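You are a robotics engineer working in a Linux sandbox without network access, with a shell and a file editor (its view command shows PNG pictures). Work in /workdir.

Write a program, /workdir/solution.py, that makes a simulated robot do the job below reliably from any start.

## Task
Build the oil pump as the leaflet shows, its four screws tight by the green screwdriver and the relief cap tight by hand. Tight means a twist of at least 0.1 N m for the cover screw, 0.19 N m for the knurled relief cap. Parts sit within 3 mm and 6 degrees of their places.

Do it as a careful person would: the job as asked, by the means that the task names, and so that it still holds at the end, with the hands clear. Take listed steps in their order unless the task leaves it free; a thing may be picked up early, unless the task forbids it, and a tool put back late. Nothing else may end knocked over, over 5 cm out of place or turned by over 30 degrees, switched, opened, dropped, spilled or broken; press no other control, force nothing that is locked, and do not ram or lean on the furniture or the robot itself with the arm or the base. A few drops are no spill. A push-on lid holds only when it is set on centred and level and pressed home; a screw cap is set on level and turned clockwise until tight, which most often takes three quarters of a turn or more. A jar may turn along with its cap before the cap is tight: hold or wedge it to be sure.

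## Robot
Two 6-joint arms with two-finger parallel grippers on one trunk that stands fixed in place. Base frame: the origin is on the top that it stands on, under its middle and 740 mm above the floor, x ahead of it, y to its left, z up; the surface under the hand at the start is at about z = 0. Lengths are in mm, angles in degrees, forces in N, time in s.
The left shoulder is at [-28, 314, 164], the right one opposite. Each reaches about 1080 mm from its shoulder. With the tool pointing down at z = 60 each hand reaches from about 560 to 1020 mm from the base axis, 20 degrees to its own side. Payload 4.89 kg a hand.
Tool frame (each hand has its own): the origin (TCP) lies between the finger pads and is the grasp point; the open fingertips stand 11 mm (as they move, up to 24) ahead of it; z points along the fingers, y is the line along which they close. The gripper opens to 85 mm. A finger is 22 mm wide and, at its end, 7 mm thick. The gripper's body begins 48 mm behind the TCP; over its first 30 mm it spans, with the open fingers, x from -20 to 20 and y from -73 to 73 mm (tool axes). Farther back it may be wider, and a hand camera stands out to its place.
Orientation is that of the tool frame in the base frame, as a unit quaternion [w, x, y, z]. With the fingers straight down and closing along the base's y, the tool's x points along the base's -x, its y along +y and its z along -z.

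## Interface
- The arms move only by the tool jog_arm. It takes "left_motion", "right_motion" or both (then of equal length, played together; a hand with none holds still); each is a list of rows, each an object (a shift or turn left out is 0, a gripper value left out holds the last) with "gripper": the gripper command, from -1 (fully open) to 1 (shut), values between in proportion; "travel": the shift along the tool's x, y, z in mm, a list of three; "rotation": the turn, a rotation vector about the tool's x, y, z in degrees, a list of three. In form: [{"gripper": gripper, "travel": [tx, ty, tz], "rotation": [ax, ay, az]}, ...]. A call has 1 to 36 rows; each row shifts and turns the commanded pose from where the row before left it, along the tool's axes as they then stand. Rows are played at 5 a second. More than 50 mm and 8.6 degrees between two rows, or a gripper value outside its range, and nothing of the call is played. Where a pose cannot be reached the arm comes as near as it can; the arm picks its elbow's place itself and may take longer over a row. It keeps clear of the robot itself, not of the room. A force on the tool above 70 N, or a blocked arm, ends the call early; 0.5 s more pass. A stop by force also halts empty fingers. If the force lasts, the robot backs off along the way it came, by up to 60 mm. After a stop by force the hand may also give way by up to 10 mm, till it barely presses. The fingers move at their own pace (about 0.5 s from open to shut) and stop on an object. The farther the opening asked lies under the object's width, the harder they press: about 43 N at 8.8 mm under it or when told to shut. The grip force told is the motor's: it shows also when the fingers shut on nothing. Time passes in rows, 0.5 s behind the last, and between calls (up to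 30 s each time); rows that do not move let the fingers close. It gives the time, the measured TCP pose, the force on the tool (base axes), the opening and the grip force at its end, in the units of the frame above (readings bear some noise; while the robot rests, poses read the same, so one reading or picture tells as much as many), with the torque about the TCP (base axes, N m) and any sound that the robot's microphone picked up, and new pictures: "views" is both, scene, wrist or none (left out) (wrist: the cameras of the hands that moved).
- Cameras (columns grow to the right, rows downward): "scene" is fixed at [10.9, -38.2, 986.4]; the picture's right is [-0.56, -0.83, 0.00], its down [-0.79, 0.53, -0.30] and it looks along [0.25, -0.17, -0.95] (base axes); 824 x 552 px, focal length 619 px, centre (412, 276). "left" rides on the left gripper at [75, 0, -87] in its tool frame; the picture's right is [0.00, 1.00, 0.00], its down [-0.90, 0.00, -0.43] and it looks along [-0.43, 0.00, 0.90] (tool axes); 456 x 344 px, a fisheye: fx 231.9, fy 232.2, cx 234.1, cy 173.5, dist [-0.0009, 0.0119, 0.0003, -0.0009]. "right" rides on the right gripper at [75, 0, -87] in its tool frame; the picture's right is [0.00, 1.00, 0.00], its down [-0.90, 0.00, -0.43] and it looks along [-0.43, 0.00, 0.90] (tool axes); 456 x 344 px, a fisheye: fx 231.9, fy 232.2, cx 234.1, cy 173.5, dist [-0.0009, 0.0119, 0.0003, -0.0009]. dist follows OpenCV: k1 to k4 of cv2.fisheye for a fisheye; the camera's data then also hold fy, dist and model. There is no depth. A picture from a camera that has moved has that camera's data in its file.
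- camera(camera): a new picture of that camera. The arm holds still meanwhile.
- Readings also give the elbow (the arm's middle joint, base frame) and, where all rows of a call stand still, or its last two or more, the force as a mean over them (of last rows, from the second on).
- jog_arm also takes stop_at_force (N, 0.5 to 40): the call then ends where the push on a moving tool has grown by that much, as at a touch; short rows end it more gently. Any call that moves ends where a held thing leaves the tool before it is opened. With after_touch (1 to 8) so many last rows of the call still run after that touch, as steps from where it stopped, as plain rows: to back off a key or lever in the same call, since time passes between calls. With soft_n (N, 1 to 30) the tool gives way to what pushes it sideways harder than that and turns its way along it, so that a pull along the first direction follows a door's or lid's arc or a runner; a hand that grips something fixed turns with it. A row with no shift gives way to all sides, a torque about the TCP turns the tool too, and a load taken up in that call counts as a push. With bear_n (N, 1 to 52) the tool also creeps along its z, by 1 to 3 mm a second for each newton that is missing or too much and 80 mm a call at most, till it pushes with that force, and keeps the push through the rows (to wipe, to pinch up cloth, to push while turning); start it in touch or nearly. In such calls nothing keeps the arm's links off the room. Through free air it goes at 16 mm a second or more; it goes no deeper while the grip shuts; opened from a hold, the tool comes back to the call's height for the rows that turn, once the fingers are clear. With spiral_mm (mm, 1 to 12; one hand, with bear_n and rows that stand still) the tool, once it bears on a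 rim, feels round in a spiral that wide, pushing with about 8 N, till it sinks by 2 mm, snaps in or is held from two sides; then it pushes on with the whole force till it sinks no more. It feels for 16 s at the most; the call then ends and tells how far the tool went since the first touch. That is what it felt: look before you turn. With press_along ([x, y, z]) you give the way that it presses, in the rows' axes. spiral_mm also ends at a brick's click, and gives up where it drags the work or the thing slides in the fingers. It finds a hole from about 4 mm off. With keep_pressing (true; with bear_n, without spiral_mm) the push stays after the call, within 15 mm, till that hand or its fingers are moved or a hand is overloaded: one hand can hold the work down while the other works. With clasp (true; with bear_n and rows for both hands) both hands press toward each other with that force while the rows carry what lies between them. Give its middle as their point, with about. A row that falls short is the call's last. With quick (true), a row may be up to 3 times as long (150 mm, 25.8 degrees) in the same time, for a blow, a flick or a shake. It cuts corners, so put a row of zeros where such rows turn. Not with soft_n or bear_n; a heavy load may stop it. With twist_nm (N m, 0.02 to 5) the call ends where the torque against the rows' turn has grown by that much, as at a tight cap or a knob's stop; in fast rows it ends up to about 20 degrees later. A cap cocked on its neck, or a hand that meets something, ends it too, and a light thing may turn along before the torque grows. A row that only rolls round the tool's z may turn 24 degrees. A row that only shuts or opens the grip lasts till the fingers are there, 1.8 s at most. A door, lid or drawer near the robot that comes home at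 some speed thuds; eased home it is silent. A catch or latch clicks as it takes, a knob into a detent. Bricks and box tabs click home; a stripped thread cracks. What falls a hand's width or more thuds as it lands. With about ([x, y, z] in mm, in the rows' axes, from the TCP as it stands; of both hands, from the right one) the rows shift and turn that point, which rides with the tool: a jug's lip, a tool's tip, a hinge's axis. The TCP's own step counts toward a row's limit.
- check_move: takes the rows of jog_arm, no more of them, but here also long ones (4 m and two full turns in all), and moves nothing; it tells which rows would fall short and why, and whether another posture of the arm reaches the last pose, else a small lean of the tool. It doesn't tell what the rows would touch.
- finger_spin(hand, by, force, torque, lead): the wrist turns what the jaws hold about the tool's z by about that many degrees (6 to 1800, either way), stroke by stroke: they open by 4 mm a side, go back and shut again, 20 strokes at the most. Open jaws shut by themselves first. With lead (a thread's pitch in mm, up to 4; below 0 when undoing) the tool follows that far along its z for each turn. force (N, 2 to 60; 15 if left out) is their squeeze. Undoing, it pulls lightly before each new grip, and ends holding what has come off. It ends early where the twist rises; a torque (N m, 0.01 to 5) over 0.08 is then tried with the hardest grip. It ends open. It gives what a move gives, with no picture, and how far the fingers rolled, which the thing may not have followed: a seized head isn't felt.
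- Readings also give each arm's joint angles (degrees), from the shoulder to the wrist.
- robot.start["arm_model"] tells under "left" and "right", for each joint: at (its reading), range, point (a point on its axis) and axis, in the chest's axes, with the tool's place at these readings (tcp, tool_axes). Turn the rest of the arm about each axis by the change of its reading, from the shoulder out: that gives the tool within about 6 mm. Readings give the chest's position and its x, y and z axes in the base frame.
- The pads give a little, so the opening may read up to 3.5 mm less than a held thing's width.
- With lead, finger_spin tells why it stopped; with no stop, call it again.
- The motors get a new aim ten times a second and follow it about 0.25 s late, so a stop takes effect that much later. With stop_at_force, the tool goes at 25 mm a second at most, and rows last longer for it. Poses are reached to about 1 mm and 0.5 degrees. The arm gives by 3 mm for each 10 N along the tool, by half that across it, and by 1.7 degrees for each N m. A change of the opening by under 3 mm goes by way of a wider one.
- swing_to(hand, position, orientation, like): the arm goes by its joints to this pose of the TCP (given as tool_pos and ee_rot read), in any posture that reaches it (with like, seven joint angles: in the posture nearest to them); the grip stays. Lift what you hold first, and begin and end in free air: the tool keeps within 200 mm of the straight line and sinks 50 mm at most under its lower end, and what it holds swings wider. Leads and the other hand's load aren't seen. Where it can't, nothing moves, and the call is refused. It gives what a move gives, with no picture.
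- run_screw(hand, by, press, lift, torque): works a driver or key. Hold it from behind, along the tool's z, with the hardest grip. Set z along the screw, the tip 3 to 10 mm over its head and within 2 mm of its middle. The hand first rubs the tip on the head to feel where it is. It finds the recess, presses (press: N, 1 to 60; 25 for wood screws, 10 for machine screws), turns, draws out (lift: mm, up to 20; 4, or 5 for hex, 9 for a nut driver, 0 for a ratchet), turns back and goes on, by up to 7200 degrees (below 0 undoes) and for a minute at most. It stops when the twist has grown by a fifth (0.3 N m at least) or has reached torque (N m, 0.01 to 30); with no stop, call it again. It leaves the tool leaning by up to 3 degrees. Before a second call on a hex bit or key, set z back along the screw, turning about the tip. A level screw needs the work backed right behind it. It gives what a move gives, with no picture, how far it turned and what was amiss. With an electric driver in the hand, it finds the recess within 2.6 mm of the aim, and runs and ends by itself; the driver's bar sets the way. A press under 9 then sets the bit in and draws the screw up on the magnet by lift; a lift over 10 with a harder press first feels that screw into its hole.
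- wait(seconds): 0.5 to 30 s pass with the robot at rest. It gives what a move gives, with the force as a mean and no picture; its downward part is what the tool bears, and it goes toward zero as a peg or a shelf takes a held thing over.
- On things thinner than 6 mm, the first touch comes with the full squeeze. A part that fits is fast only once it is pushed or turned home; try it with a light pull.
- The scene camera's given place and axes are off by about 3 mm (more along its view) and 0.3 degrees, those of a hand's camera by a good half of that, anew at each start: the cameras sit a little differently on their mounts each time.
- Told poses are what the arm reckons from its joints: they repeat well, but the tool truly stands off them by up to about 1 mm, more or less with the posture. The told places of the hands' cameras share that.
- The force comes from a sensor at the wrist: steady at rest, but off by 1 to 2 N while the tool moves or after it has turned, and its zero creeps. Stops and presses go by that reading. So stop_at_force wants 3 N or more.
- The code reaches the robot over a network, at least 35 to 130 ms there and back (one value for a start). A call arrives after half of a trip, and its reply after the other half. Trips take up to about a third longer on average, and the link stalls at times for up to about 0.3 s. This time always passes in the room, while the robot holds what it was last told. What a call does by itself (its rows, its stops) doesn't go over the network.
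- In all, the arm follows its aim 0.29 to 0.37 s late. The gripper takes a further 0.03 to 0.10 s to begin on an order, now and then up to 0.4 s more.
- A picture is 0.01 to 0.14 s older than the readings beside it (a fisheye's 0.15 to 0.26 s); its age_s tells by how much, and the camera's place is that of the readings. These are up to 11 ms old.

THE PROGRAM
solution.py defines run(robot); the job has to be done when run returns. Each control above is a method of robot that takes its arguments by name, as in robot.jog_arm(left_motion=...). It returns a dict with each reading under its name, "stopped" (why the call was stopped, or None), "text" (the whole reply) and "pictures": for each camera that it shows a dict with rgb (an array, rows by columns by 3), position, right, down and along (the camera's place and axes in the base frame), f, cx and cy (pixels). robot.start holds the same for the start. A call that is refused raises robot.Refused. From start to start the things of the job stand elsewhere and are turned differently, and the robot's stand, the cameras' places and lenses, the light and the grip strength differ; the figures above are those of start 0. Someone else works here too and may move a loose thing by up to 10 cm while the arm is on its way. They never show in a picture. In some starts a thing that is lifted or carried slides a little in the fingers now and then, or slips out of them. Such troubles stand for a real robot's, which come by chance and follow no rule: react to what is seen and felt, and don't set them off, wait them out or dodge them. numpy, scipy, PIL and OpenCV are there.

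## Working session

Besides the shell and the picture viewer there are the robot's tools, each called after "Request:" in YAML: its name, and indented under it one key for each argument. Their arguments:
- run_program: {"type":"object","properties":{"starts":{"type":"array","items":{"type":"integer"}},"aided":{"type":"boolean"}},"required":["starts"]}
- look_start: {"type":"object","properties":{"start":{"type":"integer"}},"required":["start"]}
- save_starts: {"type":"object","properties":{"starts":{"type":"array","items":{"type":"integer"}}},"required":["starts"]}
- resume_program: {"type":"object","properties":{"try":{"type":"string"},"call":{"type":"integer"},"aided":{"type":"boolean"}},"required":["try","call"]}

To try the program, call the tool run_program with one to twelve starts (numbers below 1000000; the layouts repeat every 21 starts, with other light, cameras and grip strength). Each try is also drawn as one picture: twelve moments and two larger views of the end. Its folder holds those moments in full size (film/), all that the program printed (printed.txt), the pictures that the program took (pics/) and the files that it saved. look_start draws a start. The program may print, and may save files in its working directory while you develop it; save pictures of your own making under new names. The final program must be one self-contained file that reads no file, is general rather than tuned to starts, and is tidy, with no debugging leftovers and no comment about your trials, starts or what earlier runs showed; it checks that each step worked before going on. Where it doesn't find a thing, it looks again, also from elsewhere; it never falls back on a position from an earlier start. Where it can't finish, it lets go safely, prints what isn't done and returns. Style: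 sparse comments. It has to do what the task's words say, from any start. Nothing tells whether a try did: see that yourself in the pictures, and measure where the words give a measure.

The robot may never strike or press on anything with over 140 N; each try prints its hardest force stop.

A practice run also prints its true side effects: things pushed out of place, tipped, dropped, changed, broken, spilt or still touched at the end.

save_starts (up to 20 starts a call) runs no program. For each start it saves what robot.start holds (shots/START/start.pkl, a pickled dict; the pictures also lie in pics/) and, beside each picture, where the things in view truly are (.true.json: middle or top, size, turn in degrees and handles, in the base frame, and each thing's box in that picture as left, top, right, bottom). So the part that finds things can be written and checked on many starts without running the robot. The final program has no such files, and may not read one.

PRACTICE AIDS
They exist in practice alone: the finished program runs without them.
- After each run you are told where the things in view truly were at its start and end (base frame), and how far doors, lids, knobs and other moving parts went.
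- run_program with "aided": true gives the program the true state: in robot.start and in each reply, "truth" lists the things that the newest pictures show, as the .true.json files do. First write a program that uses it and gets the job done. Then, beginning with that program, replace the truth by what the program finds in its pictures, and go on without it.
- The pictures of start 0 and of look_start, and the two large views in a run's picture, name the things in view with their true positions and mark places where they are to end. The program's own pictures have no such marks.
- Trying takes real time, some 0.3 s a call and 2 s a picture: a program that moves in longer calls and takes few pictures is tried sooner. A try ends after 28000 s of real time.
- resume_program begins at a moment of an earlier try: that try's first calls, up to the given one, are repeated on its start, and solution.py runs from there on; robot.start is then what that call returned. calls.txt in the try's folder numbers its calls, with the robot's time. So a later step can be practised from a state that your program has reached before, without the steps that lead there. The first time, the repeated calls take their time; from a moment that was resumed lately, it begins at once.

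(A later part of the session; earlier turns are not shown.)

View /workdir/v/sc0.png

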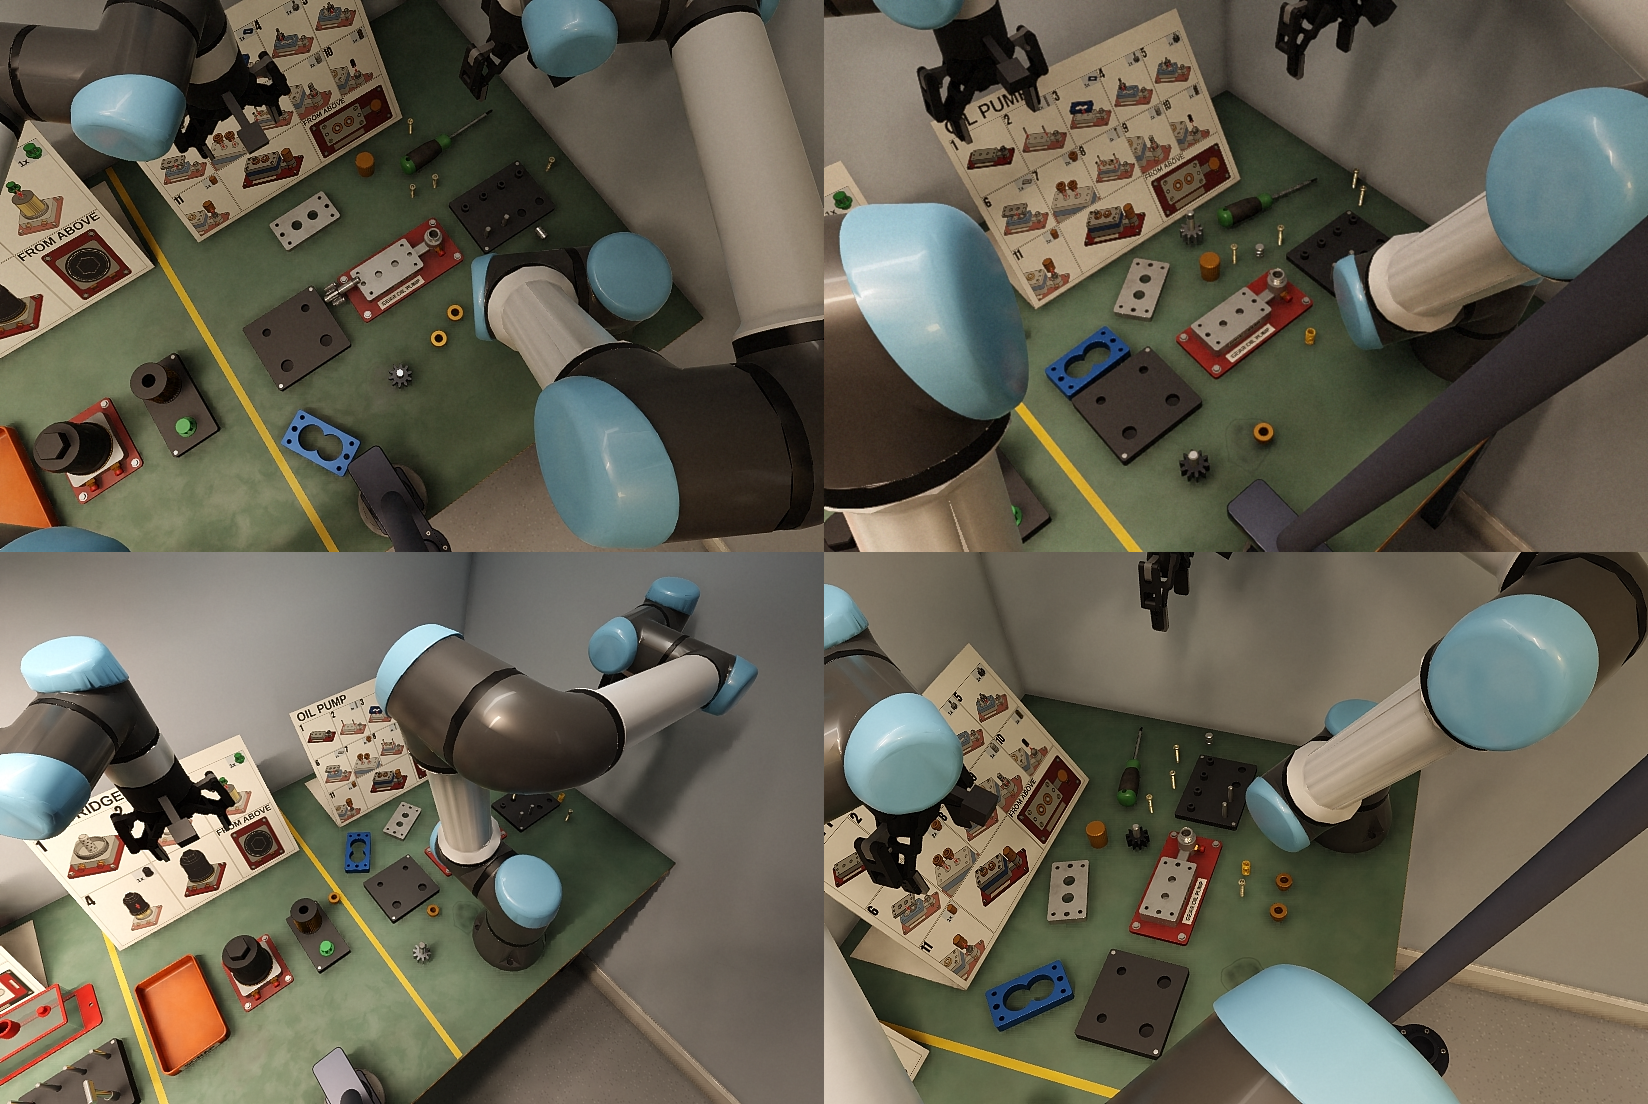

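View /workdir/v/sc1.png

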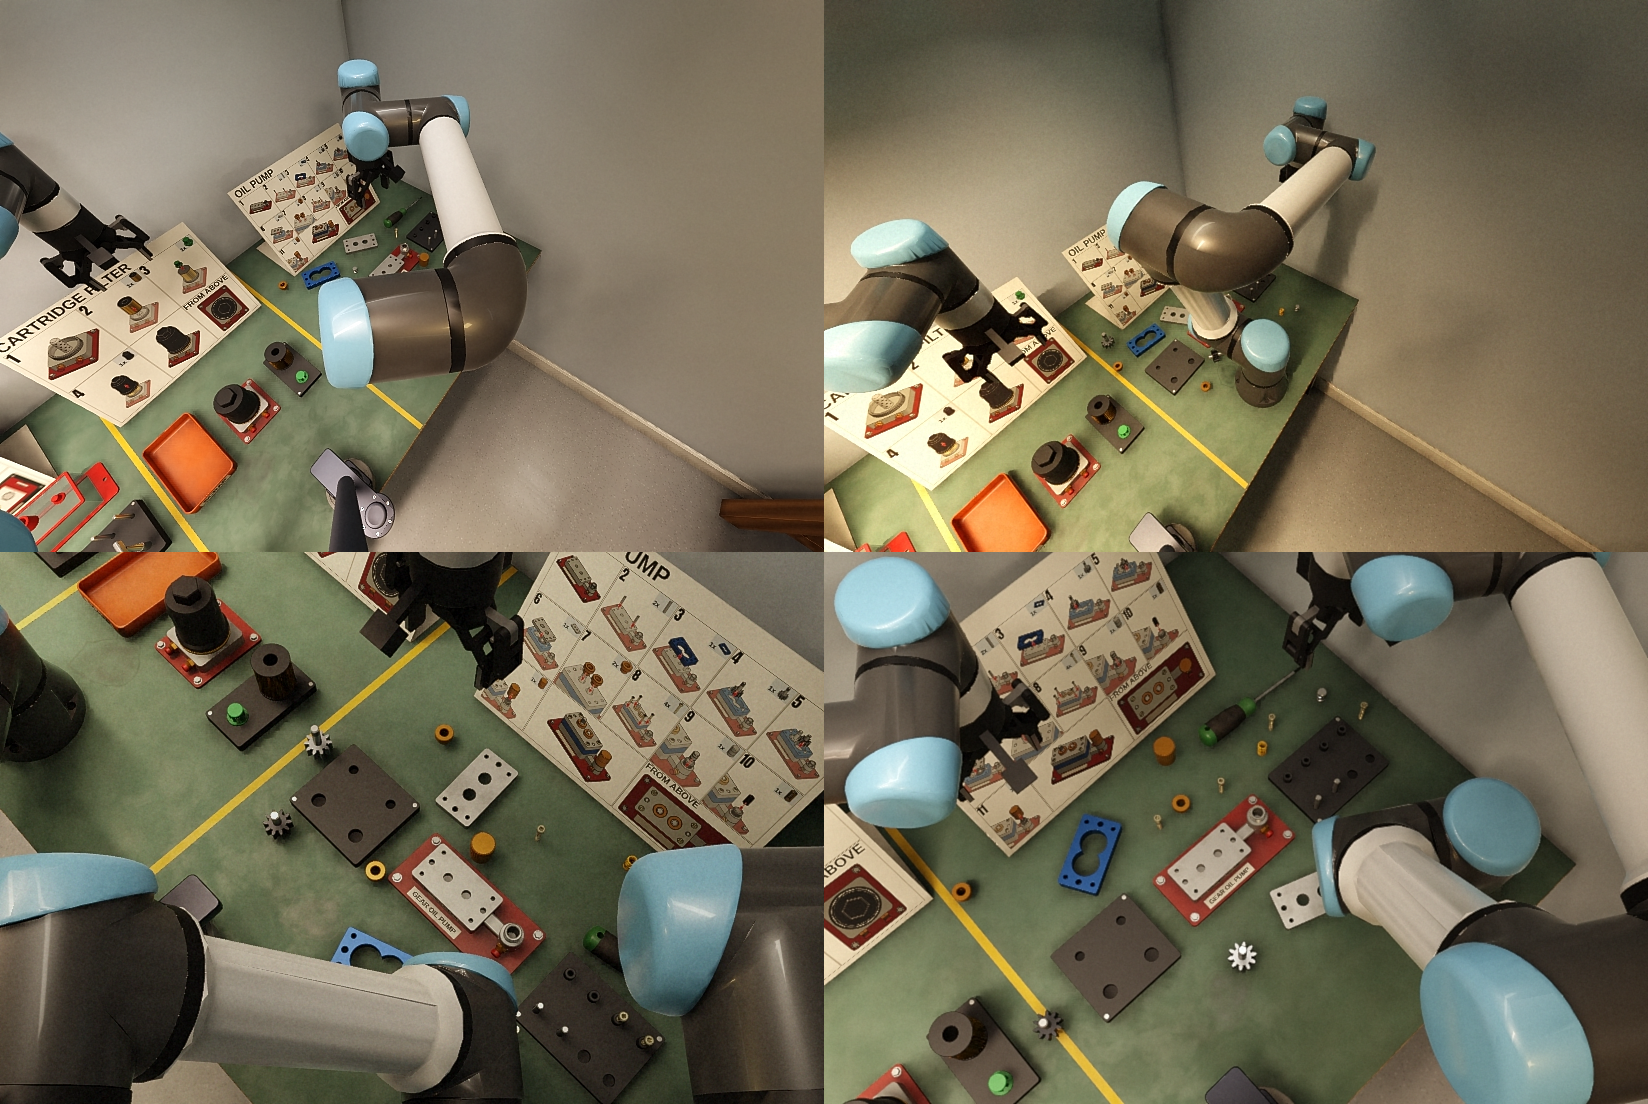

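View /workdir/v/sc3.png

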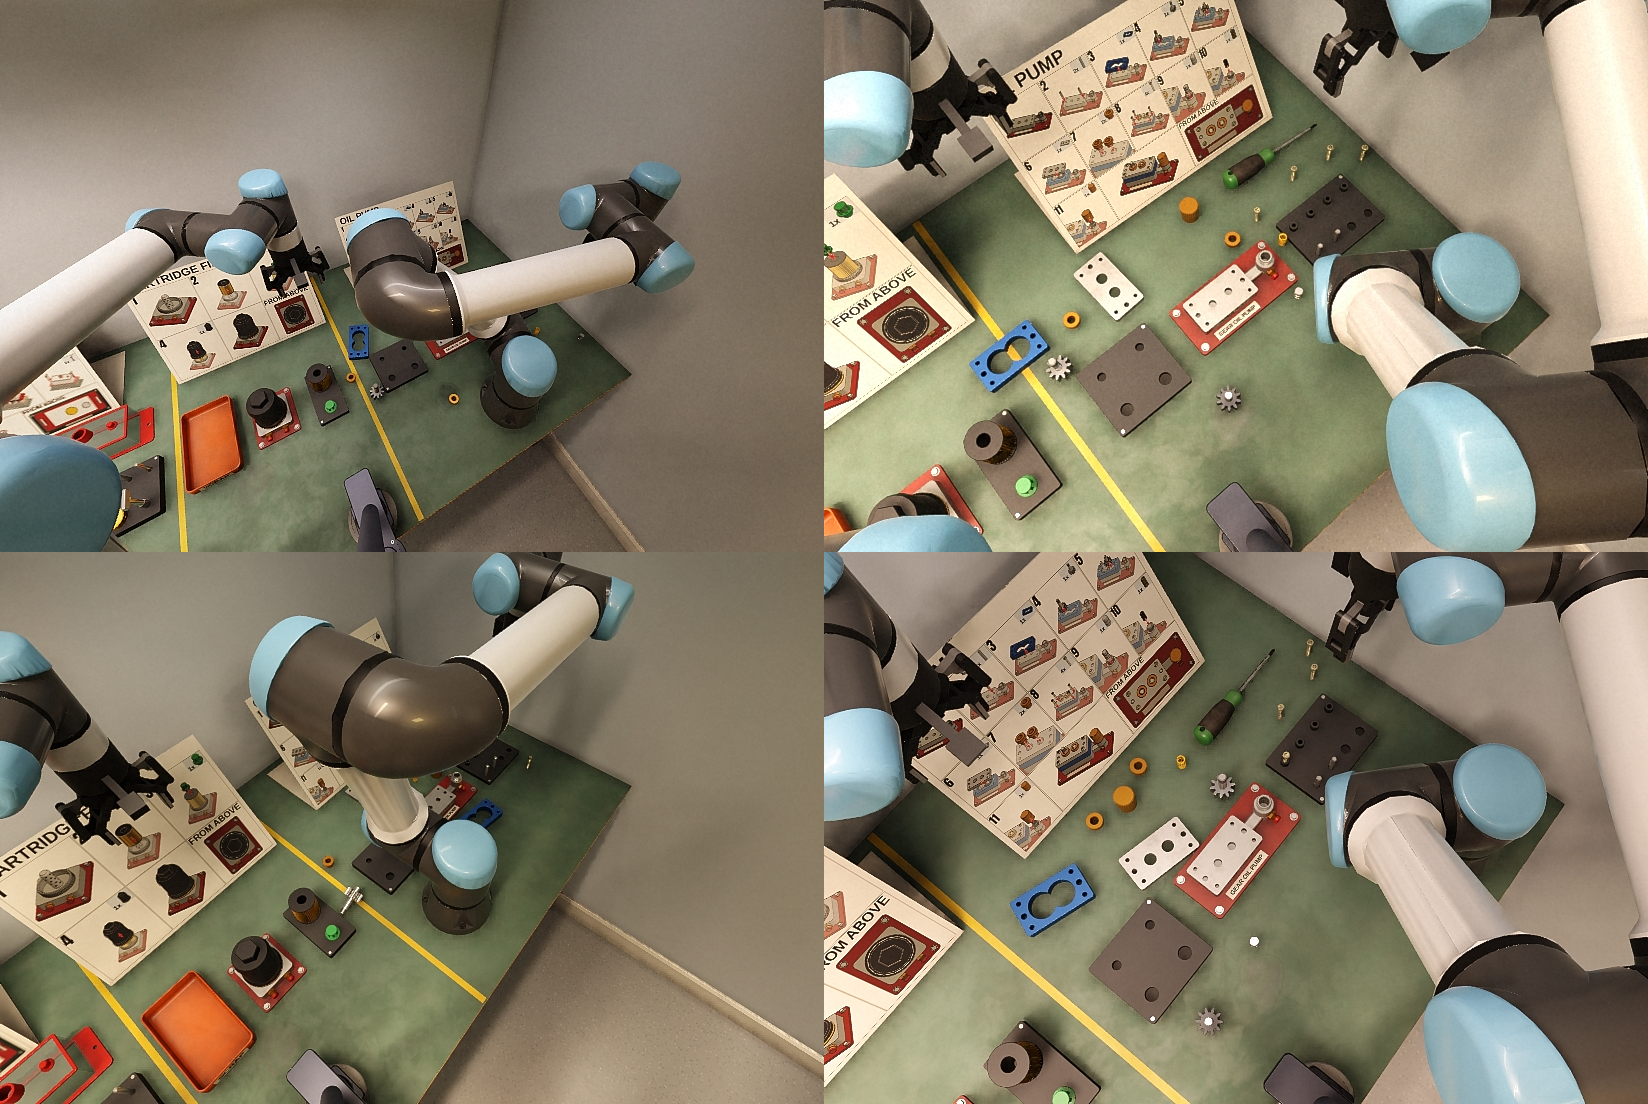

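```bash
mkdir -p /workdir/dev; cd /workdir; cat > dev/lib0.py <<'E'
import numpy as np, cv2, pickle, os, time
from scipy.spatial.transform import Rotation as Rot
def q2R(q): return Rot.from_quat([q[1],q[2],q[3],q[0]]).as_matrix()
def R2q(R):
    q=Rot.from_matrix(R).as_quat(); return [float(q[3]),float(q[0]),float(q[1]),float(q[2])]
DOWN=np.diag([-1.,1,-1])
def Rz(a): return Rot.from_euler('z',a,degrees=True).as_matrix()
def Ry(a): return Rot.from_euler('y',a,degrees=True).as_matrix()
def Rx(a): return Rot.from_euler('x',a,degrees=True).as_matrix()
class Bot:
    def __init__(s,robot):
        s.r=robot; s.last=robot.start; s.pics=[]
    def pose(s,h): return np.array(s.last[h+'_tool_pos'],float), q2R(s.last[h+'_ee_rot'])
    def rows(s,p0,R0,p,R,step=45,turn=8):
        rv=Rot.from_matrix(R0.T@R).as_rotvec(degrees=True)
        n=int(max(1,np.ceil(np.linalg.norm(p-p0)/step),np.ceil(np.linalg.norm(rv)/turn)))
        out=[];Rc=R0
        for i in range(n):
            out.append({'travel':[float(v) for v in Rc.T@(p-p0)/n],'rotation':[float(v) for v in rv/n]})
            Rc=Rc@Rot.from_rotvec(rv/n,degrees=True).as_matrix()
        return out
    def jog(s,h,rows,**k):
        for i in range(0,len(rows),36):
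            s.last=s.r.jog_arm(**{h+'_motion':rows[i:i+36]},**k)
        return s.last
    def move(s,h,p,R=None,g=None,step=45,turn=8,**k):
        p0,R0=s.pose(h)
        if R is None:R=R0
        rows=s.rows(p0,R0,np.array(p,float),R,step,turn)
        if g is not None:
            for r in rows:r['gripper']=g
        o=s.jog(h,rows,**k)
        p1,R1=s.pose(h)
        print('move',h,np.round(p,1),'err',np.round(p1-p,1),np.round(Rot.from_matrix(R1@R.T).as_rotvec(degrees=True),2),o['stopped'],o[h+'_joint angles'],o['time'],o[h+'_wrist_force'])
        return o
    def pic(s,h):
        o=s.r.camera(camera=h); p=o['pictures'][h]; s.pics.append((p,{k:v for k,v in o.items() if k!='pictures'})); return p
    def save(s,n='pics.pkl'): pickle.dump(s.pics,open(n,'wb'))
E
cat > /tmp/body.py <<'E'
def run(robot):
    b=Bot(robot)
    print(os.getcwd(), os.listdir('.'), os.path.exists('/workdir/dev'), os.cpu_count())
    print([a for a in dir(robot) if not a.startswith('_')])
    b.move('right',[250,-600,330],DOWN)
    print(b.last['text'])
    R=Ry(-35)@DOWN
    cam=np.array([75,0,-87.])
    n=np.array([-0.89,0,0.45]);u=np.array([0.45,0,0.89])
    c=np.array([595,-162,133.])
    for v,ys in ((75,(150,50,-50,-150)),(0,(-150,-50,50,150)),(-60,(150,50,-50,-150))):
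        for y in ys:
            pc=c+u*v+np.array([0,y,0])+n*165
            b.move('left',pc-R@cam,R,g=-1)
            b.pic('left')
    print(b.pics[-1][1])
    b.save()
E
cat dev/lib0.py /tmp/body.py > solution.py
```

```text
(no output)
```

Request:
run_program:
  starts: [0]
  aided: true

```text
start 0: the program ran to its end; ended at 17 s after 25 calls; force stops 1, the hardest at 87 N; side effects: none; picture: runs/003_start0/film.png
truly, at the start (base frame, mm): dowel pin middle [260.0, -360.0, 25.0], turned -90.0 degrees; dowel pin middle [260.0, -398.0, 25.0], turned -90.0 degrees; gear housing middle [129.0, 46.0, 9.0], turned 29.0 degrees; long-shafted drive gear middle [312.0, -109.0, 25.0], turned -15.0 degrees; black idler gear middle [145.0, -109.0, 26.0], turned -109.0 degrees; pump cover middle [456.0, -123.0, 6.0], turned 92.0 degrees; bronze bush middle [179.0, -239.0, 10.0], turned -152.0 degrees; bronze bush middle [159.0, -193.0, 10.0], turned -88.0 degrees; relief piston middle [213.0, -443.0, 7.0], turned 92.0 degrees; relief spring middle [169.0, -321.0, 13.0], turned -52.0 degrees; cover screw middle [394.0, -302.0, 20.0], turned -45.0 degrees; cover screw middle [388.0, -344.0, 20.0], turned 72.0 degrees; cover screw middle [500.0, -369.0, 20.0], turned 130.0 degrees; cover screw middle [303.0, -527.0, 20.0], turned 136.0 degrees; knurled relief cap middle [482.0, -263.0, 19.0], turned -134.0 degrees; oil pump leaflet middle [624.0, -162.0, 133.0], turned -89.0 degrees
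truly, at the end (base frame, mm): dowel pin middle [260.0, -360.0, 25.0], turned -90.0 degrees; dowel pin middle [260.0, -398.0, 25.0], turned -90.0 degrees; gear housing middle [129.0, 46.0, 9.0], turned 29.0 degrees; long-shafted drive gear middle [312.0, -109.0, 25.0], turned -15.0 degrees; black idler gear middle [145.0, -109.0, 26.0], turned -109.0 degrees; pump cover middle [456.0, -123.0, 6.0], turned 92.0 degrees; bronze bush middle [179.0, -239.0, 10.0], turned -152.0 degrees; bronze bush middle [159.0, -193.0, 10.0], turned -88.0 degrees; relief piston middle [213.0, -443.0, 7.0], turned 92.0 degrees; relief spring middle [169.0, -321.0, 13.0], turned -52.0 degrees; cover screw middle [394.0, -302.0, 20.0], turned -45.0 degrees; cover screw middle [388.0, -344.0, 20.0], turned 72.0 degrees; cover screw middle [500.0, -369.0, 20.0], turned 130.0 degrees; cover screw middle [303.0, -527.0, 20.0], turned 136.0 degrees; knurled relief cap middle [482.0, -263.0, 19.0], turned -134.0 degrees; green cross screwdriver middle [447.0, -415.0, 15.0], turned -86.0 degrees
5.7 [1.2, 0.7, 1.7]
move left [ 532.5 -312.   125.6] err [-0.2  0.2  0.8] [ 0.14  0.31 -0.07] None [55.8, 51.7, 0.0, 58.9, 131.8, 118.1, 50.4] 17.2 [1.5, 0.2, 1.0]
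{'stopped': None, 'text': 'taken', 'taken': '', 'truth': [{'name': 'dowel pin', 'centre': [260.0, -360.0, 25.0], 'size': [8.0, 8.0, 41.0], 'yaw': -90.0, 'tilt': 0, 'foot_top_z': [4.0, 45.0]}, {'name': 'dowel pin', 'centre': [260.0, -398.0, 25.0], 'size': [8.0, 8.0, 41.0], 'yaw': -90.0, 'tilt': 0, 'foot_top_z': [4.0, 45.0]}, {'name': 'gear housing', 'centre': [129.0, 46.0, 9.0], 'size': [108.0, 58.0, 18.0], 'yaw': 29.0, 'tilt': 0, 'foot_top_z': [0.0, 18.0]}, {'name': 'long-shafted drive gear', 'centre': [312.0, -109.0, 25.0], 'size': [38.0, 37.0, 67.0], 'yaw': -15.0, 'tilt': 70, 'foot_top_z': [-9.0, 60.0]}, {'name': 'black idler gear', 'centre': [145.0, -109.0, 26.0], 'size': [38.0, 37.0, 51.0], 'yaw': -109.0, 'tilt': 0, 'foot_top_z': [0.0, 51.0]}, {'name': 'pump cover', 'centre': [456.0, -123.0, 6.0], 'size': [108.0, 58.0, 12.0], 'yaw': 92.0, 'tilt': 0, 'foot_top_z': [0.0, 12.0]}, {'name': 'bronze bush', 'centre': [179.0, -239.0, 10.0], 'size': [26.0, 26.0, 20.0], 'yaw': -152.0, 'tilt': 0, 'foot_top_z': [0.0, 20.0]}, {'name': 'bronze bush', 'centre': [159.0, -193.0, 10.0], 'size': [26.0, 26.0, 20.0], 'yaw': -88.0, 'tilt': 0, 'foot_top_z': [0.0, 20.0]}, {'name': 'relief piston', 'centre': [213.0, -443.0, 7.0], 'size': [14.0, 14.0, 22.0], 'yaw': 92.0, 'tilt': 90, 'foot_top_z': [-3.0, 17.0]}, {'name': 'relief spring', 'centre': [169.0, -321.0, 13.0], 'size': [13.0, 13.0, 26.0], 'yaw': -52.0, 'tilt': 0, 'foot_top_z': [0.0, 26.0]}, {'name': 'cover screw', 'centre': [394.0, -302.0, 20.0], 'size': [11.0, 11.0, 40.0], 'yaw': -45.0, 'tilt': 0, 'foot_top_z': [0.0, 40.0]}, {'name': 'cover screw', 'centre': [388.0, -344.0, 20.0], 'size': [11.0, 11.0, 40.0], 'yaw': 72.0, 'tilt': 0, 'foot_top_z': [0.0, 40.0]}, {'name': 'cover screw', 'centre': [500.0, -369.0, 20.0], 'size': [11.0, 11.0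, 40.0], 'yaw': 130.0, 'tilt': 0, 'foot_top_z': [0.0, 40.0]}, {'name': 'cover screw', 'centre': [303.0, -527.0, 20.0], 'size': [11.0, 11.0, 40.0], 'yaw': 136.0, 'tilt': 0, 'foot_top_z': [0.0, 40.0]}, {'name': 'knurled relief cap', 'centre': [482.0, -263.0, 19.0], 'size': [32.0, 32.0, 38.0], 'yaw': -134.0, 'tilt': 0, 'foot_top_z': [0.0, 38.0]}, {'name': 'green cross screwdriver', 'centre': [447.0, -415.0, 15.0], 'size': [204.0, 34.0, 31.0], 'yaw': -86.0, 'tilt': 0, 'foot_top_z': [0.0, 31.0], 'handles': [[443.0, -359.0, 15.0]]}]}
```

```bash
cd /workdir; ls -R runs/003_start0; cut -c1-300 runs/003_start0/printed.txt; cat runs/003_start0/calls.txt | cut -c1-200
```

```text
runs/003_start0:
calls.txt
film
film.png
pics
pics.pkl
printed.txt
solution.py

runs/003_start0/film:
00_0s.png
01_0s.png
02_6s.png
03_6s.png
04_6s.png
05_12s.png
06_12s.png
07_17s.png
08_17s.png
09_17s.png
10_17s.png
11_17s.png

runs/003_start0/pics:
000_left.json
000_left.png
000_right.json
000_right.png
000_scene.json
000_scene.png
003_left.json
003_left.png
005_left.json
005_left.png
008_left.json
008_left.png
010_left.json
010_left.png
012_left.json
012_left.png
014_left.json
014_left.png
016_left.json
016_left.png
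019_left.json
019_left.png
021_left.json
021_left.png
023_left.json
023_left.png
025_left.json
025_left.png
028_left.json
028_left.png
/workdir/runs/003_start0 ['.link', 'solution.py', 'printed.txt', 'pics'] True 2
['Refused', 'start']
move right [ 250 -600  330] err [ 56.5  89.5 -18.3] [-0.46 -0.57  1.6 ] stopped in row 5 (right hand): the force on the tool passed its limit at 87 N (the readings are from after the stop); the commanded pose is now the measured one [-51.0, -38.7, 0.0, 120.4, 82.5, 89.8, -52.6] 1.4 [1.7, 5.3, -0.6]
time: 1.4
left_tool_pos: [465.3, -93.7, 313.0]
left_ee_rot: [0.0, 0.0, 1.0, 0.0]
left_wrist_force: [0.0, -0.3, -0.3]
left_ft_torque: [0.03, -0.01, 0.02]
left_finger_gap: 85.2
left_gripper_force: 0.1
left_joint angles: [39.9, 20.4, 0.0, 70.6, 91.0, 90.0, 39.9]
left_elbow: [169.0, 319.1, 562.0]
right_tool_pos: [306.5, -510.5, 311.7]
right_ee_rot: [0.005, -0.014, 1.0, -0.004]
right_wrist_force: [1.7, 5.3, -0.6]
right_ft_torque: [-0.19, 0.07, 0.07]
right_finger_gap: 76.4
right_gripper_force: 0.0
right_joint angles: [-51.0, -38.7, 0.0, 120.4, 82.5, 89.8, -52.6]
right_elbow: [-102.2, -209.0, 496.1]
right joints allow a turn about the tool's z of: [220.0, -120.0]
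chest position: [0.0, -0.1, 163.9]
chest axes: [[1.0, -0.0002, 0.0], [0.0002, 1.0, 0.0], [0.0, 0.0, 1.0]]
stops so far: 1, the hardest at 87 N
stopped in row 5 (right hand): the force on the tool passed its limit at 87 N (the readings are from after the stop); the commanded pose is now the measured one
move left [593.2 -12.  245.8] err [-0.5  0.5  0.7] [-0.04  0.2  -0.25] None [34.3, 17.9, 0.0, 98.3, 146.2, 108.7, 29.1] 3.1 [0.6, 0.0, 1.1]
move left [ 593.2 -112.   245.8] err [ 1.4 -0.8 -0.5] [0.22 0.09 0.43] None [41.8, 27.7, 0.0, 83.6, 138.5, 112.8, 36.6] 4.3 [0.9, 0.5, 1.7]
move left [ 593.2 -212.   245.8] err [-1.1  0.2  0. ] [-0.11 -0.17 -0.03] None [47.7, 38.0, 0.0, 66.6, 130.0, 115.1, 41.9] 5.7 [1.3, 0.6, 1.1]
move left [ 593.2 -312.   245.8] err [-0.3  0.6 -0.1] [ 0.03 -0.17 -0.11] None [52.4, 52.3, 0.0, 40.5, 116.0, 117.1, 46.7] 6.9 [0.4, 0.8, 1.6]
move left [ 559.5 -312.   179. ] err [ 0.5 -0.4  1. ] [-0.18 -0.28 -0.18] None [54.3, 51.2, 0.0, 52.3, 126.0, 117.8, 48.6] 8.0 [0.7, 0.4, 1.7]
move left [ 559.5 -212.   179. ] err [-0.2  0.7 -0.6] [-0.25  0.2   0.04] None [49.6, 38.7, 0.0, 75.4, 138.4, 115.7, 44.1] 9.3 [0.0, -0.2, 1.4]
move left [ 559.5 -112.   179. ] err [-0.4 -0.5  0.4] [ 0.29  0.09 -0.15] None [43.9, 28.8, 0.0, 92.4, 147.7, 113.5, 38.1] 10.6 [1.9, 0.5, 1.5]
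move left [559.5 -12.  179. ] err [-0.2 -0.2  0.6] [-0.07 -0.02  0.22] None [36.5, 20.1, 0.0, 106.6, 156.0, 110.1, 31.4] 12.1 [0.9, 0.4, 1.3]
move left [532.5 -12.  125.6] err [ 0.   0.2 -0.3] [ 0.01 -0.17  0.36] None [38.2, 23.2, 0.0, 112.4, 164.4, 110.9, 33.0] 13.2 [1.3, -0.2, 2.0]
move left [ 532.5 -112.   125.6] err [-0.8 -0.8  0.1] [ 0.14 -0.02 -0.07] None [45.7, 31.2, 0.0, 98.0, 155.2, 114.2, 39.8] 14.4 [1.1, 0.5, 1.0]
move left [ 532.5 -212.   125.6] err [-0.3  0.4 -0.5] [ 0.03 -0.02 -0.11] None [51.3, 40.4, 0.0, 81.1, 145.0, 116.6, 45.5] 15.7 [1.2, 0.7, 1.7]
move left [ 532.5 -312.   125.6] err [-0.2  0.2  0.8] [ 0.14  0.31 -0.07] None [55.8, 51.7, 0.0, 58.9, 131.8, 118.1, 50.4] 17.2 [1.5, 0.2, 1.0]
{'stopped': None, 'text': 'taken', 'taken': '', 'truth': [{'name': 'dowel pin', 'centre': [260.0, -360.0, 25.0], 'size': [8.0, 8.0, 41.0], 'yaw': -90.0, 'tilt': 0, 'foot_top_z': [4.0, 45.0]}, {'name': 'dowel pin', 'centre': [260.0, -398.0, 25.0], 'size': [8.0, 8.0, 41.0], 'yaw': -90.0, 'tilt': 0, 'f
1 1.4 s jog_arm
2 3.1 s jog_arm
3 3.1 s camera
4 4.3 s jog_arm
5 4.4 s camera
6 5.7 s jog_arm
7 5.7 s camera
8 6.9 s jog_arm
9 7.0 s camera
10 8.0 s jog_arm
11 8.1 s camera
12 9.3 s jog_arm
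13 9.3 s camera
14 10.6 s jog_arm
15 10.6 s camera
16 12.1 s jog_arm
17 12.1 s camera
18 13.2 s jog_arm
19 13.2 s camera
20 14.4 s jog_arm
21 14.5 s camera
22 15.7 s jog_arm
23 15.8 s camera
24 17.2 s jog_arm
25 17.2 s camera
```

View /workdir/runs/003_start0/film.png

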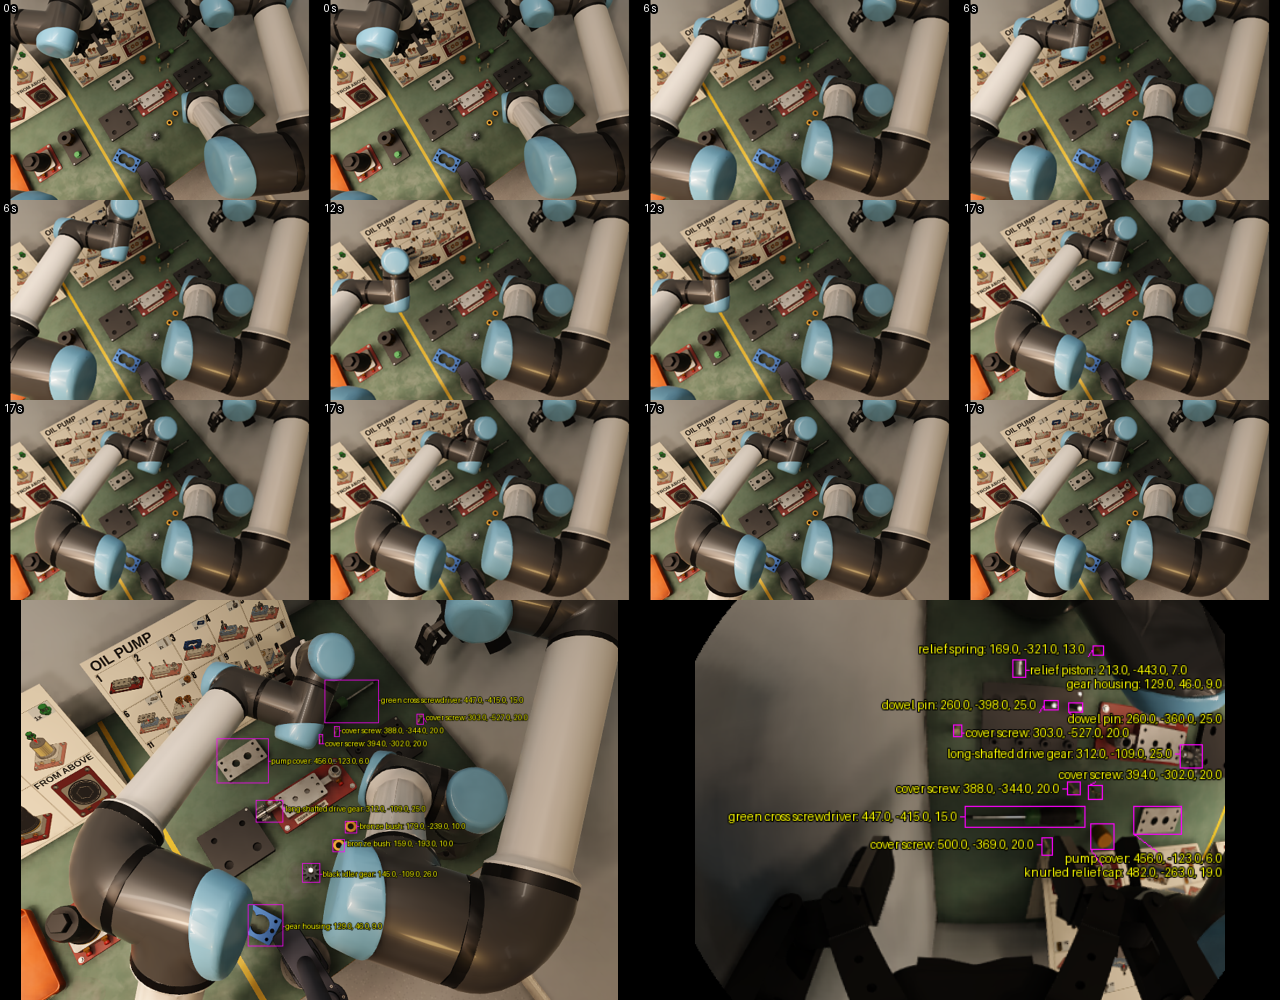

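```bash
cd /workdir; cat > dev/vis0.py <<'E'
import numpy as np, cv2, pickle
def project(p,X):
    X=np.asarray(X,float)-p['position']
    x=X@p['right'];y=X@p['down'];z=X@p['along']
    if p.get('model')=='fisheye':
        r=np.hypot(x,y)+1e-9;th=np.arctan2(r,z);k=p['dist'];t2=th*th
        td=th*(1+t2*(k[0]+t2*(k[1]+t2*(k[2]+t2*k[3]))))
        return np.stack([p['cx']+p['f']*td*x/r,p['cy']+p['fy']*td*y/r],-1)
    return np.stack([p['cx']+p['f']*x/z,p['cy']+p['f']*y/z],-1)
def ortho(p,c,ex,ey,w,h,s):
    u=(np.arange(int(w*s))+.5)/s-w/2;v=(np.arange(int(h*s))+.5)/s-h/2
    X=np.asarray(c,float)+u[None,:,None]*np.asarray(ex)+v[:,None,None]*np.asarray(ey)
    uv=project(p,X).astype(np.float32)
    return cv2.remap(p['rgb'],uv[...,0],uv[...,1],cv2.INTER_CUBIC)
E
python3 - <<'E'
import sys;sys.path.insert(0,'dev')
from vis0 import *
from PIL import Image
P=pickle.load(open('runs/003_start0/pics.pkl','rb'))
ims=[]
for p,o in P:
    ims.append(np.rot90(p['rgb'],2))
g=np.vstack([np.hstack(ims[0:4]),np.hstack(ims[4:8][::-1]),np.hstack(ims[8:12])])
Image.fromarray(g).save('v/leaf.png')
E
```

```text
(no output)
```

View /workdir/v/leaf.png

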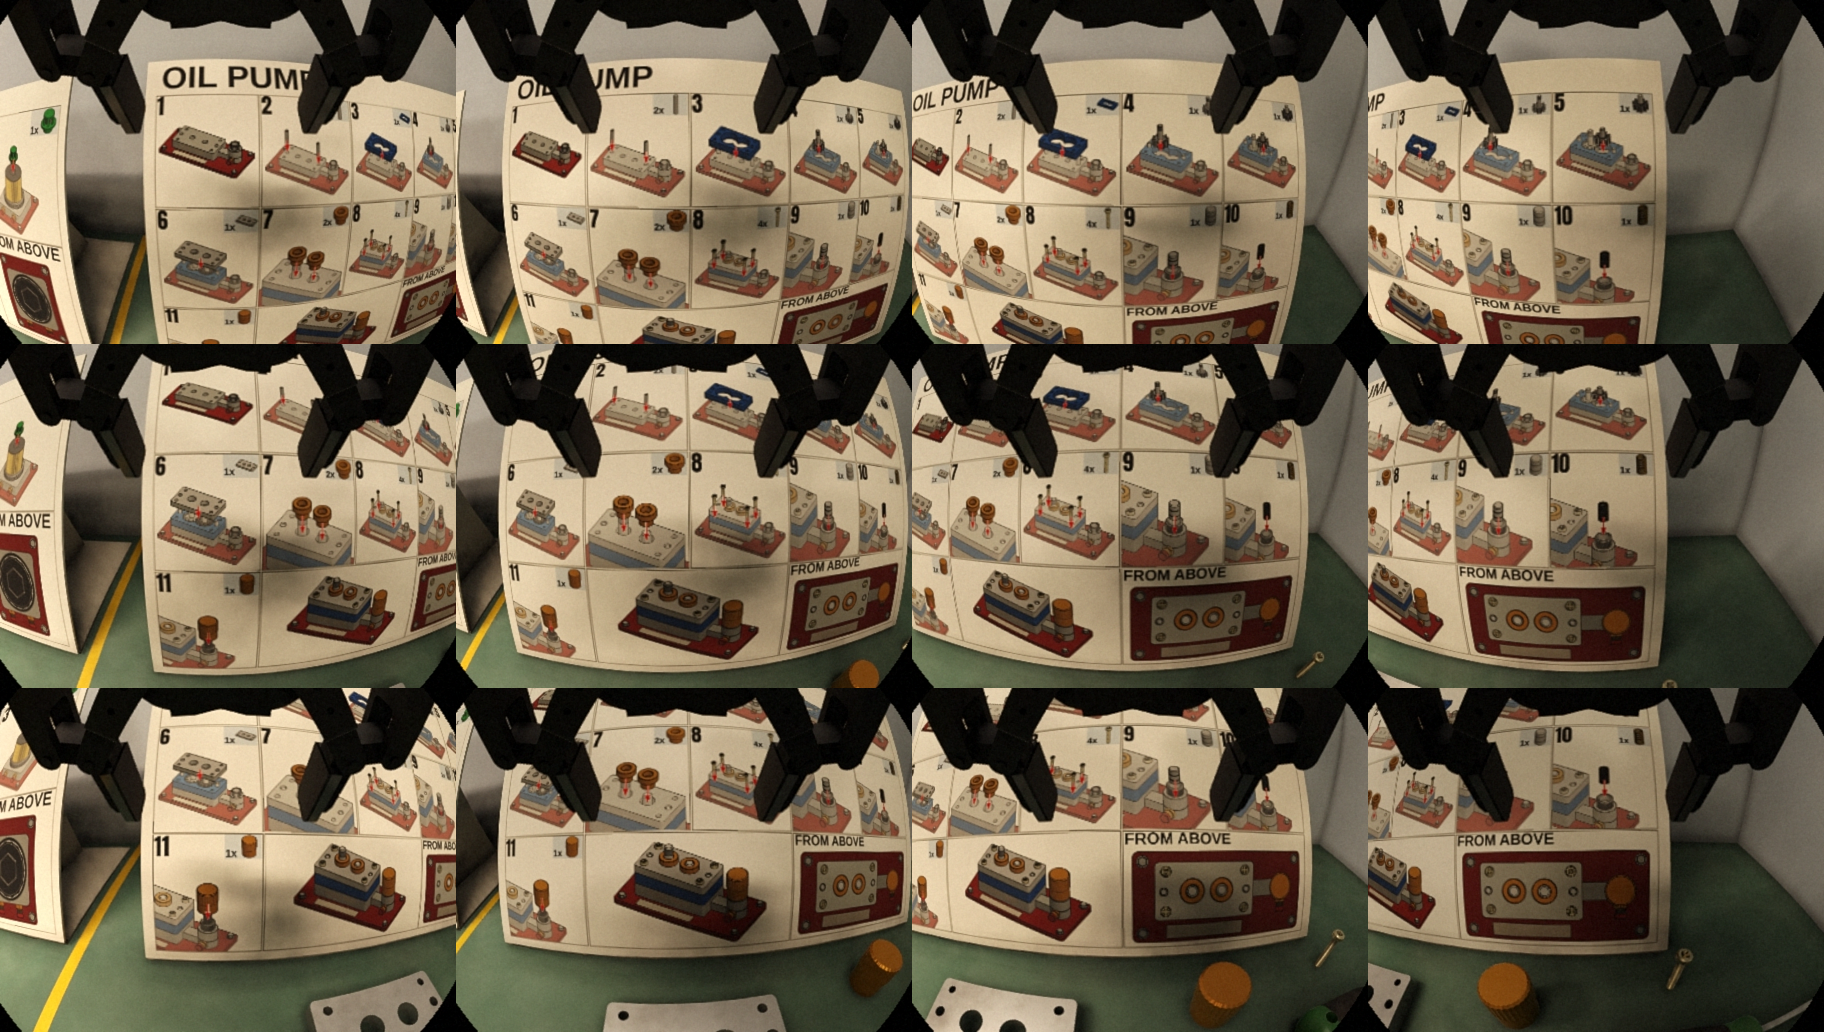

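```bash
cd /workdir; python3 - <<'E'
import sys;sys.path.insert(0,'dev')
from vis0 import *
from PIL import Image
P=pickle.load(open('runs/003_start0/pics.pkl','rb'))
def cr(i,x0,y0,x1,y1,s=5):
    im=np.rot90(P[i][0]['rgb'],2)[y0:y1,x0:x1]
    im=cv2.resize(im,None,fx=s,fy=s,interpolation=cv2.INTER_CUBIC).astype(float)
    return np.clip(255*(im/200)**0.7,0,255).astype(np.uint8)
a=np.hstack([cr(1,130,90,240,205,4),cr(2,210,90,320,205,4),cr(3,180,90,290,205,4),cr(7,150,110,260,225,4)])
b=np.hstack([cr(6,130,110,240,225,4),cr(5,208,110,318,225,4),cr(4,180,110,290,225,4),cr(8,150,145,260,260,4)])
Image.fromarray(np.vstack([a,b])).save('v/leaf2.png')
E
```

```text
(no output)
```

View /workdir/v/leaf2.png

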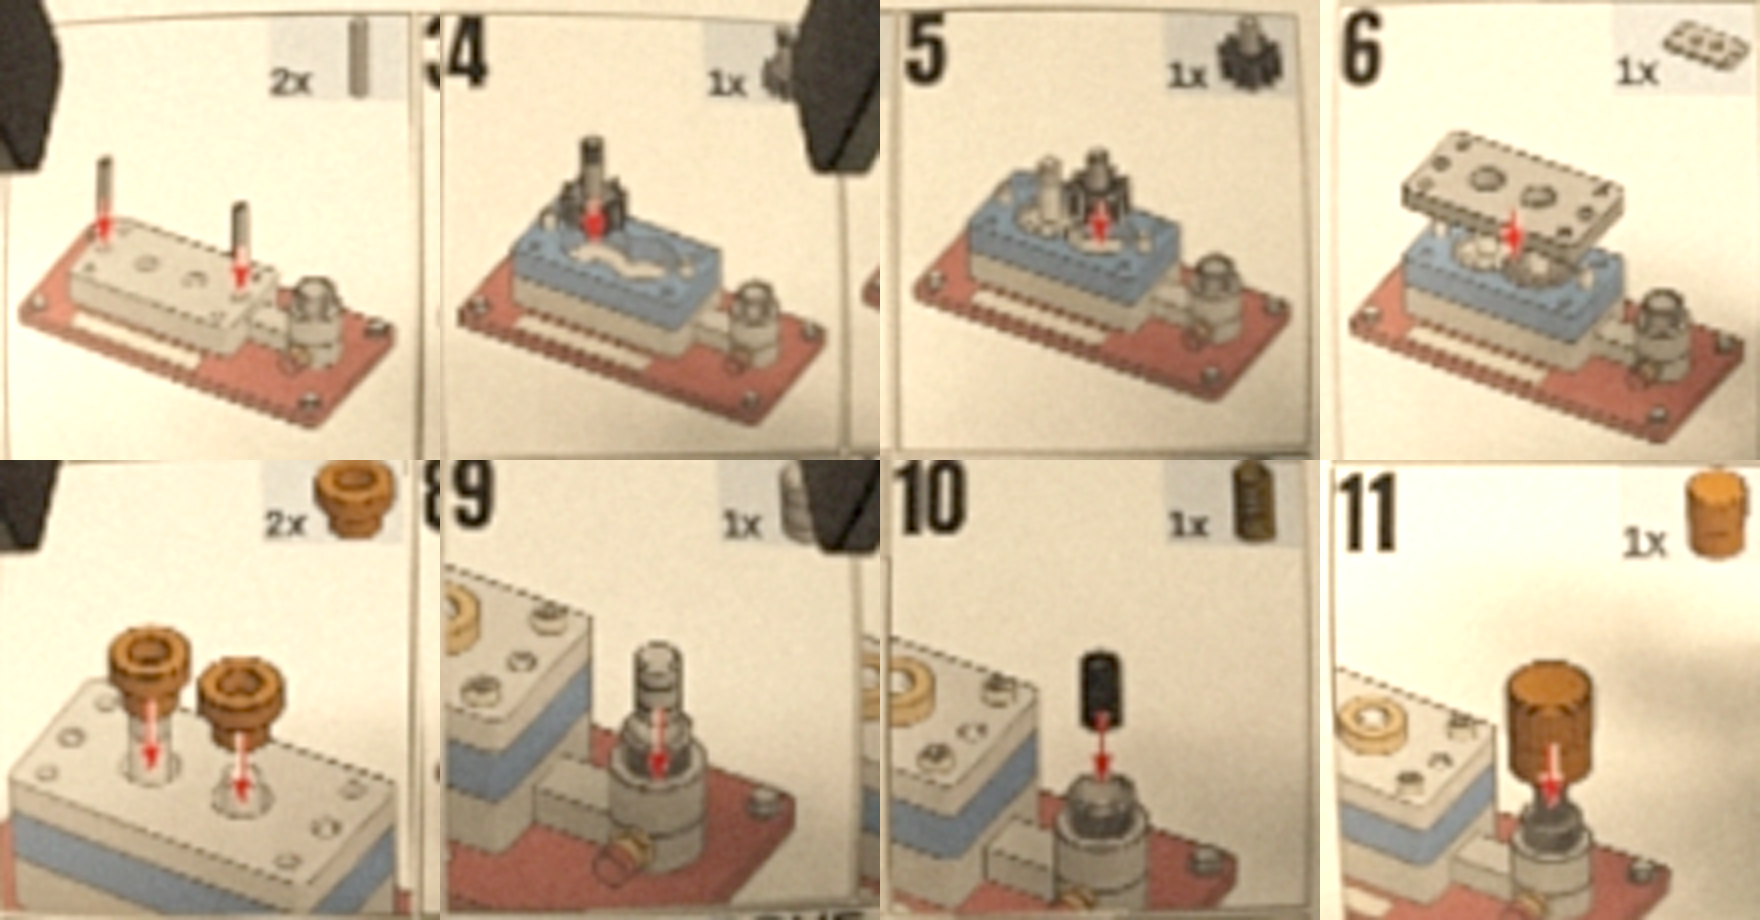

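```bash
which gcc g++ clang cc rustc go; pip list 2>/dev/null; lscpu | grep -E "Model name|Flags" | cut -c1-900; df -h /workdir | tail -1
```

```text
/dev/vda        252G  1.5G   80G   2% /which: no gcc in (/usr/local/sbin:/usr/local/bin:/usr/sbin:/usr/bin:/sbin:/bin)
which: no g++ in (/usr/local/sbin:/usr/local/bin:/usr/sbin:/usr/bin:/sbin:/bin)
which: no clang in (/usr/local/sbin:/usr/local/bin:/usr/sbin:/usr/bin:/sbin:/bin)
which: no cc in (/usr/local/sbin:/usr/local/bin:/usr/sbin:/usr/bin:/sbin:/bin)
which: no rustc in (/usr/local/sbin:/usr/local/bin:/usr/sbin:/usr/bin:/sbin:/bin)
which: no go in (/usr/local/sbin:/usr/local/bin:/usr/sbin:/usr/bin:/sbin:/bin)
bash: lscpu: command not found
```

```bash
cd /workdir; cat > /tmp/body.py <<'E'
def run(robot):
    b=Bot(robot)
    cam=np.array([75,0,-87.]); along=np.array([-0.43,0,0.903])
    def view(c,d,R):
        p=np.array(c,float)-R@along*d-R@cam
        b.move('left',p,R,g=-1); b.pic('left')
    b.move('right',[420,-460,420],DOWN)
    V=Ry(25.5)@DOWN
    b.move('left',[400,-100,250],DOWN)
    view([290,-200,30],200,V)
    view([290,-170,30],165,V)
    view([290,-260,40],165,V)
    view([290,-200,30],200,DOWN)
    view([290,-260,30],175,DOWN)
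    view([290,-170,30],175,DOWN)
    view([290,-200,30],200,Ry(-20)@DOWN)
    view([290,-110,30],165,Ry(-20)@DOWN)
    view([290,-20,10],190,V)
    view([130,40,10],170,DOWN)
    view([145,-109,25],165,DOWN)
    view([170,-215,10],165,DOWN)
    view([300,-150,100],250,DOWN)
    view([440,-123,6],160,V)
    view([440,-123,6],160,DOWN)
    view([440,-290,20],170,DOWN)
    view([440,-290,20],190,Ry(-20)@DOWN)
    view([440,-360,20],190,DOWN)
    b.save()
E
cat dev/lib0.py /tmp/body.py > solution.py
```

```text
(no output)
```

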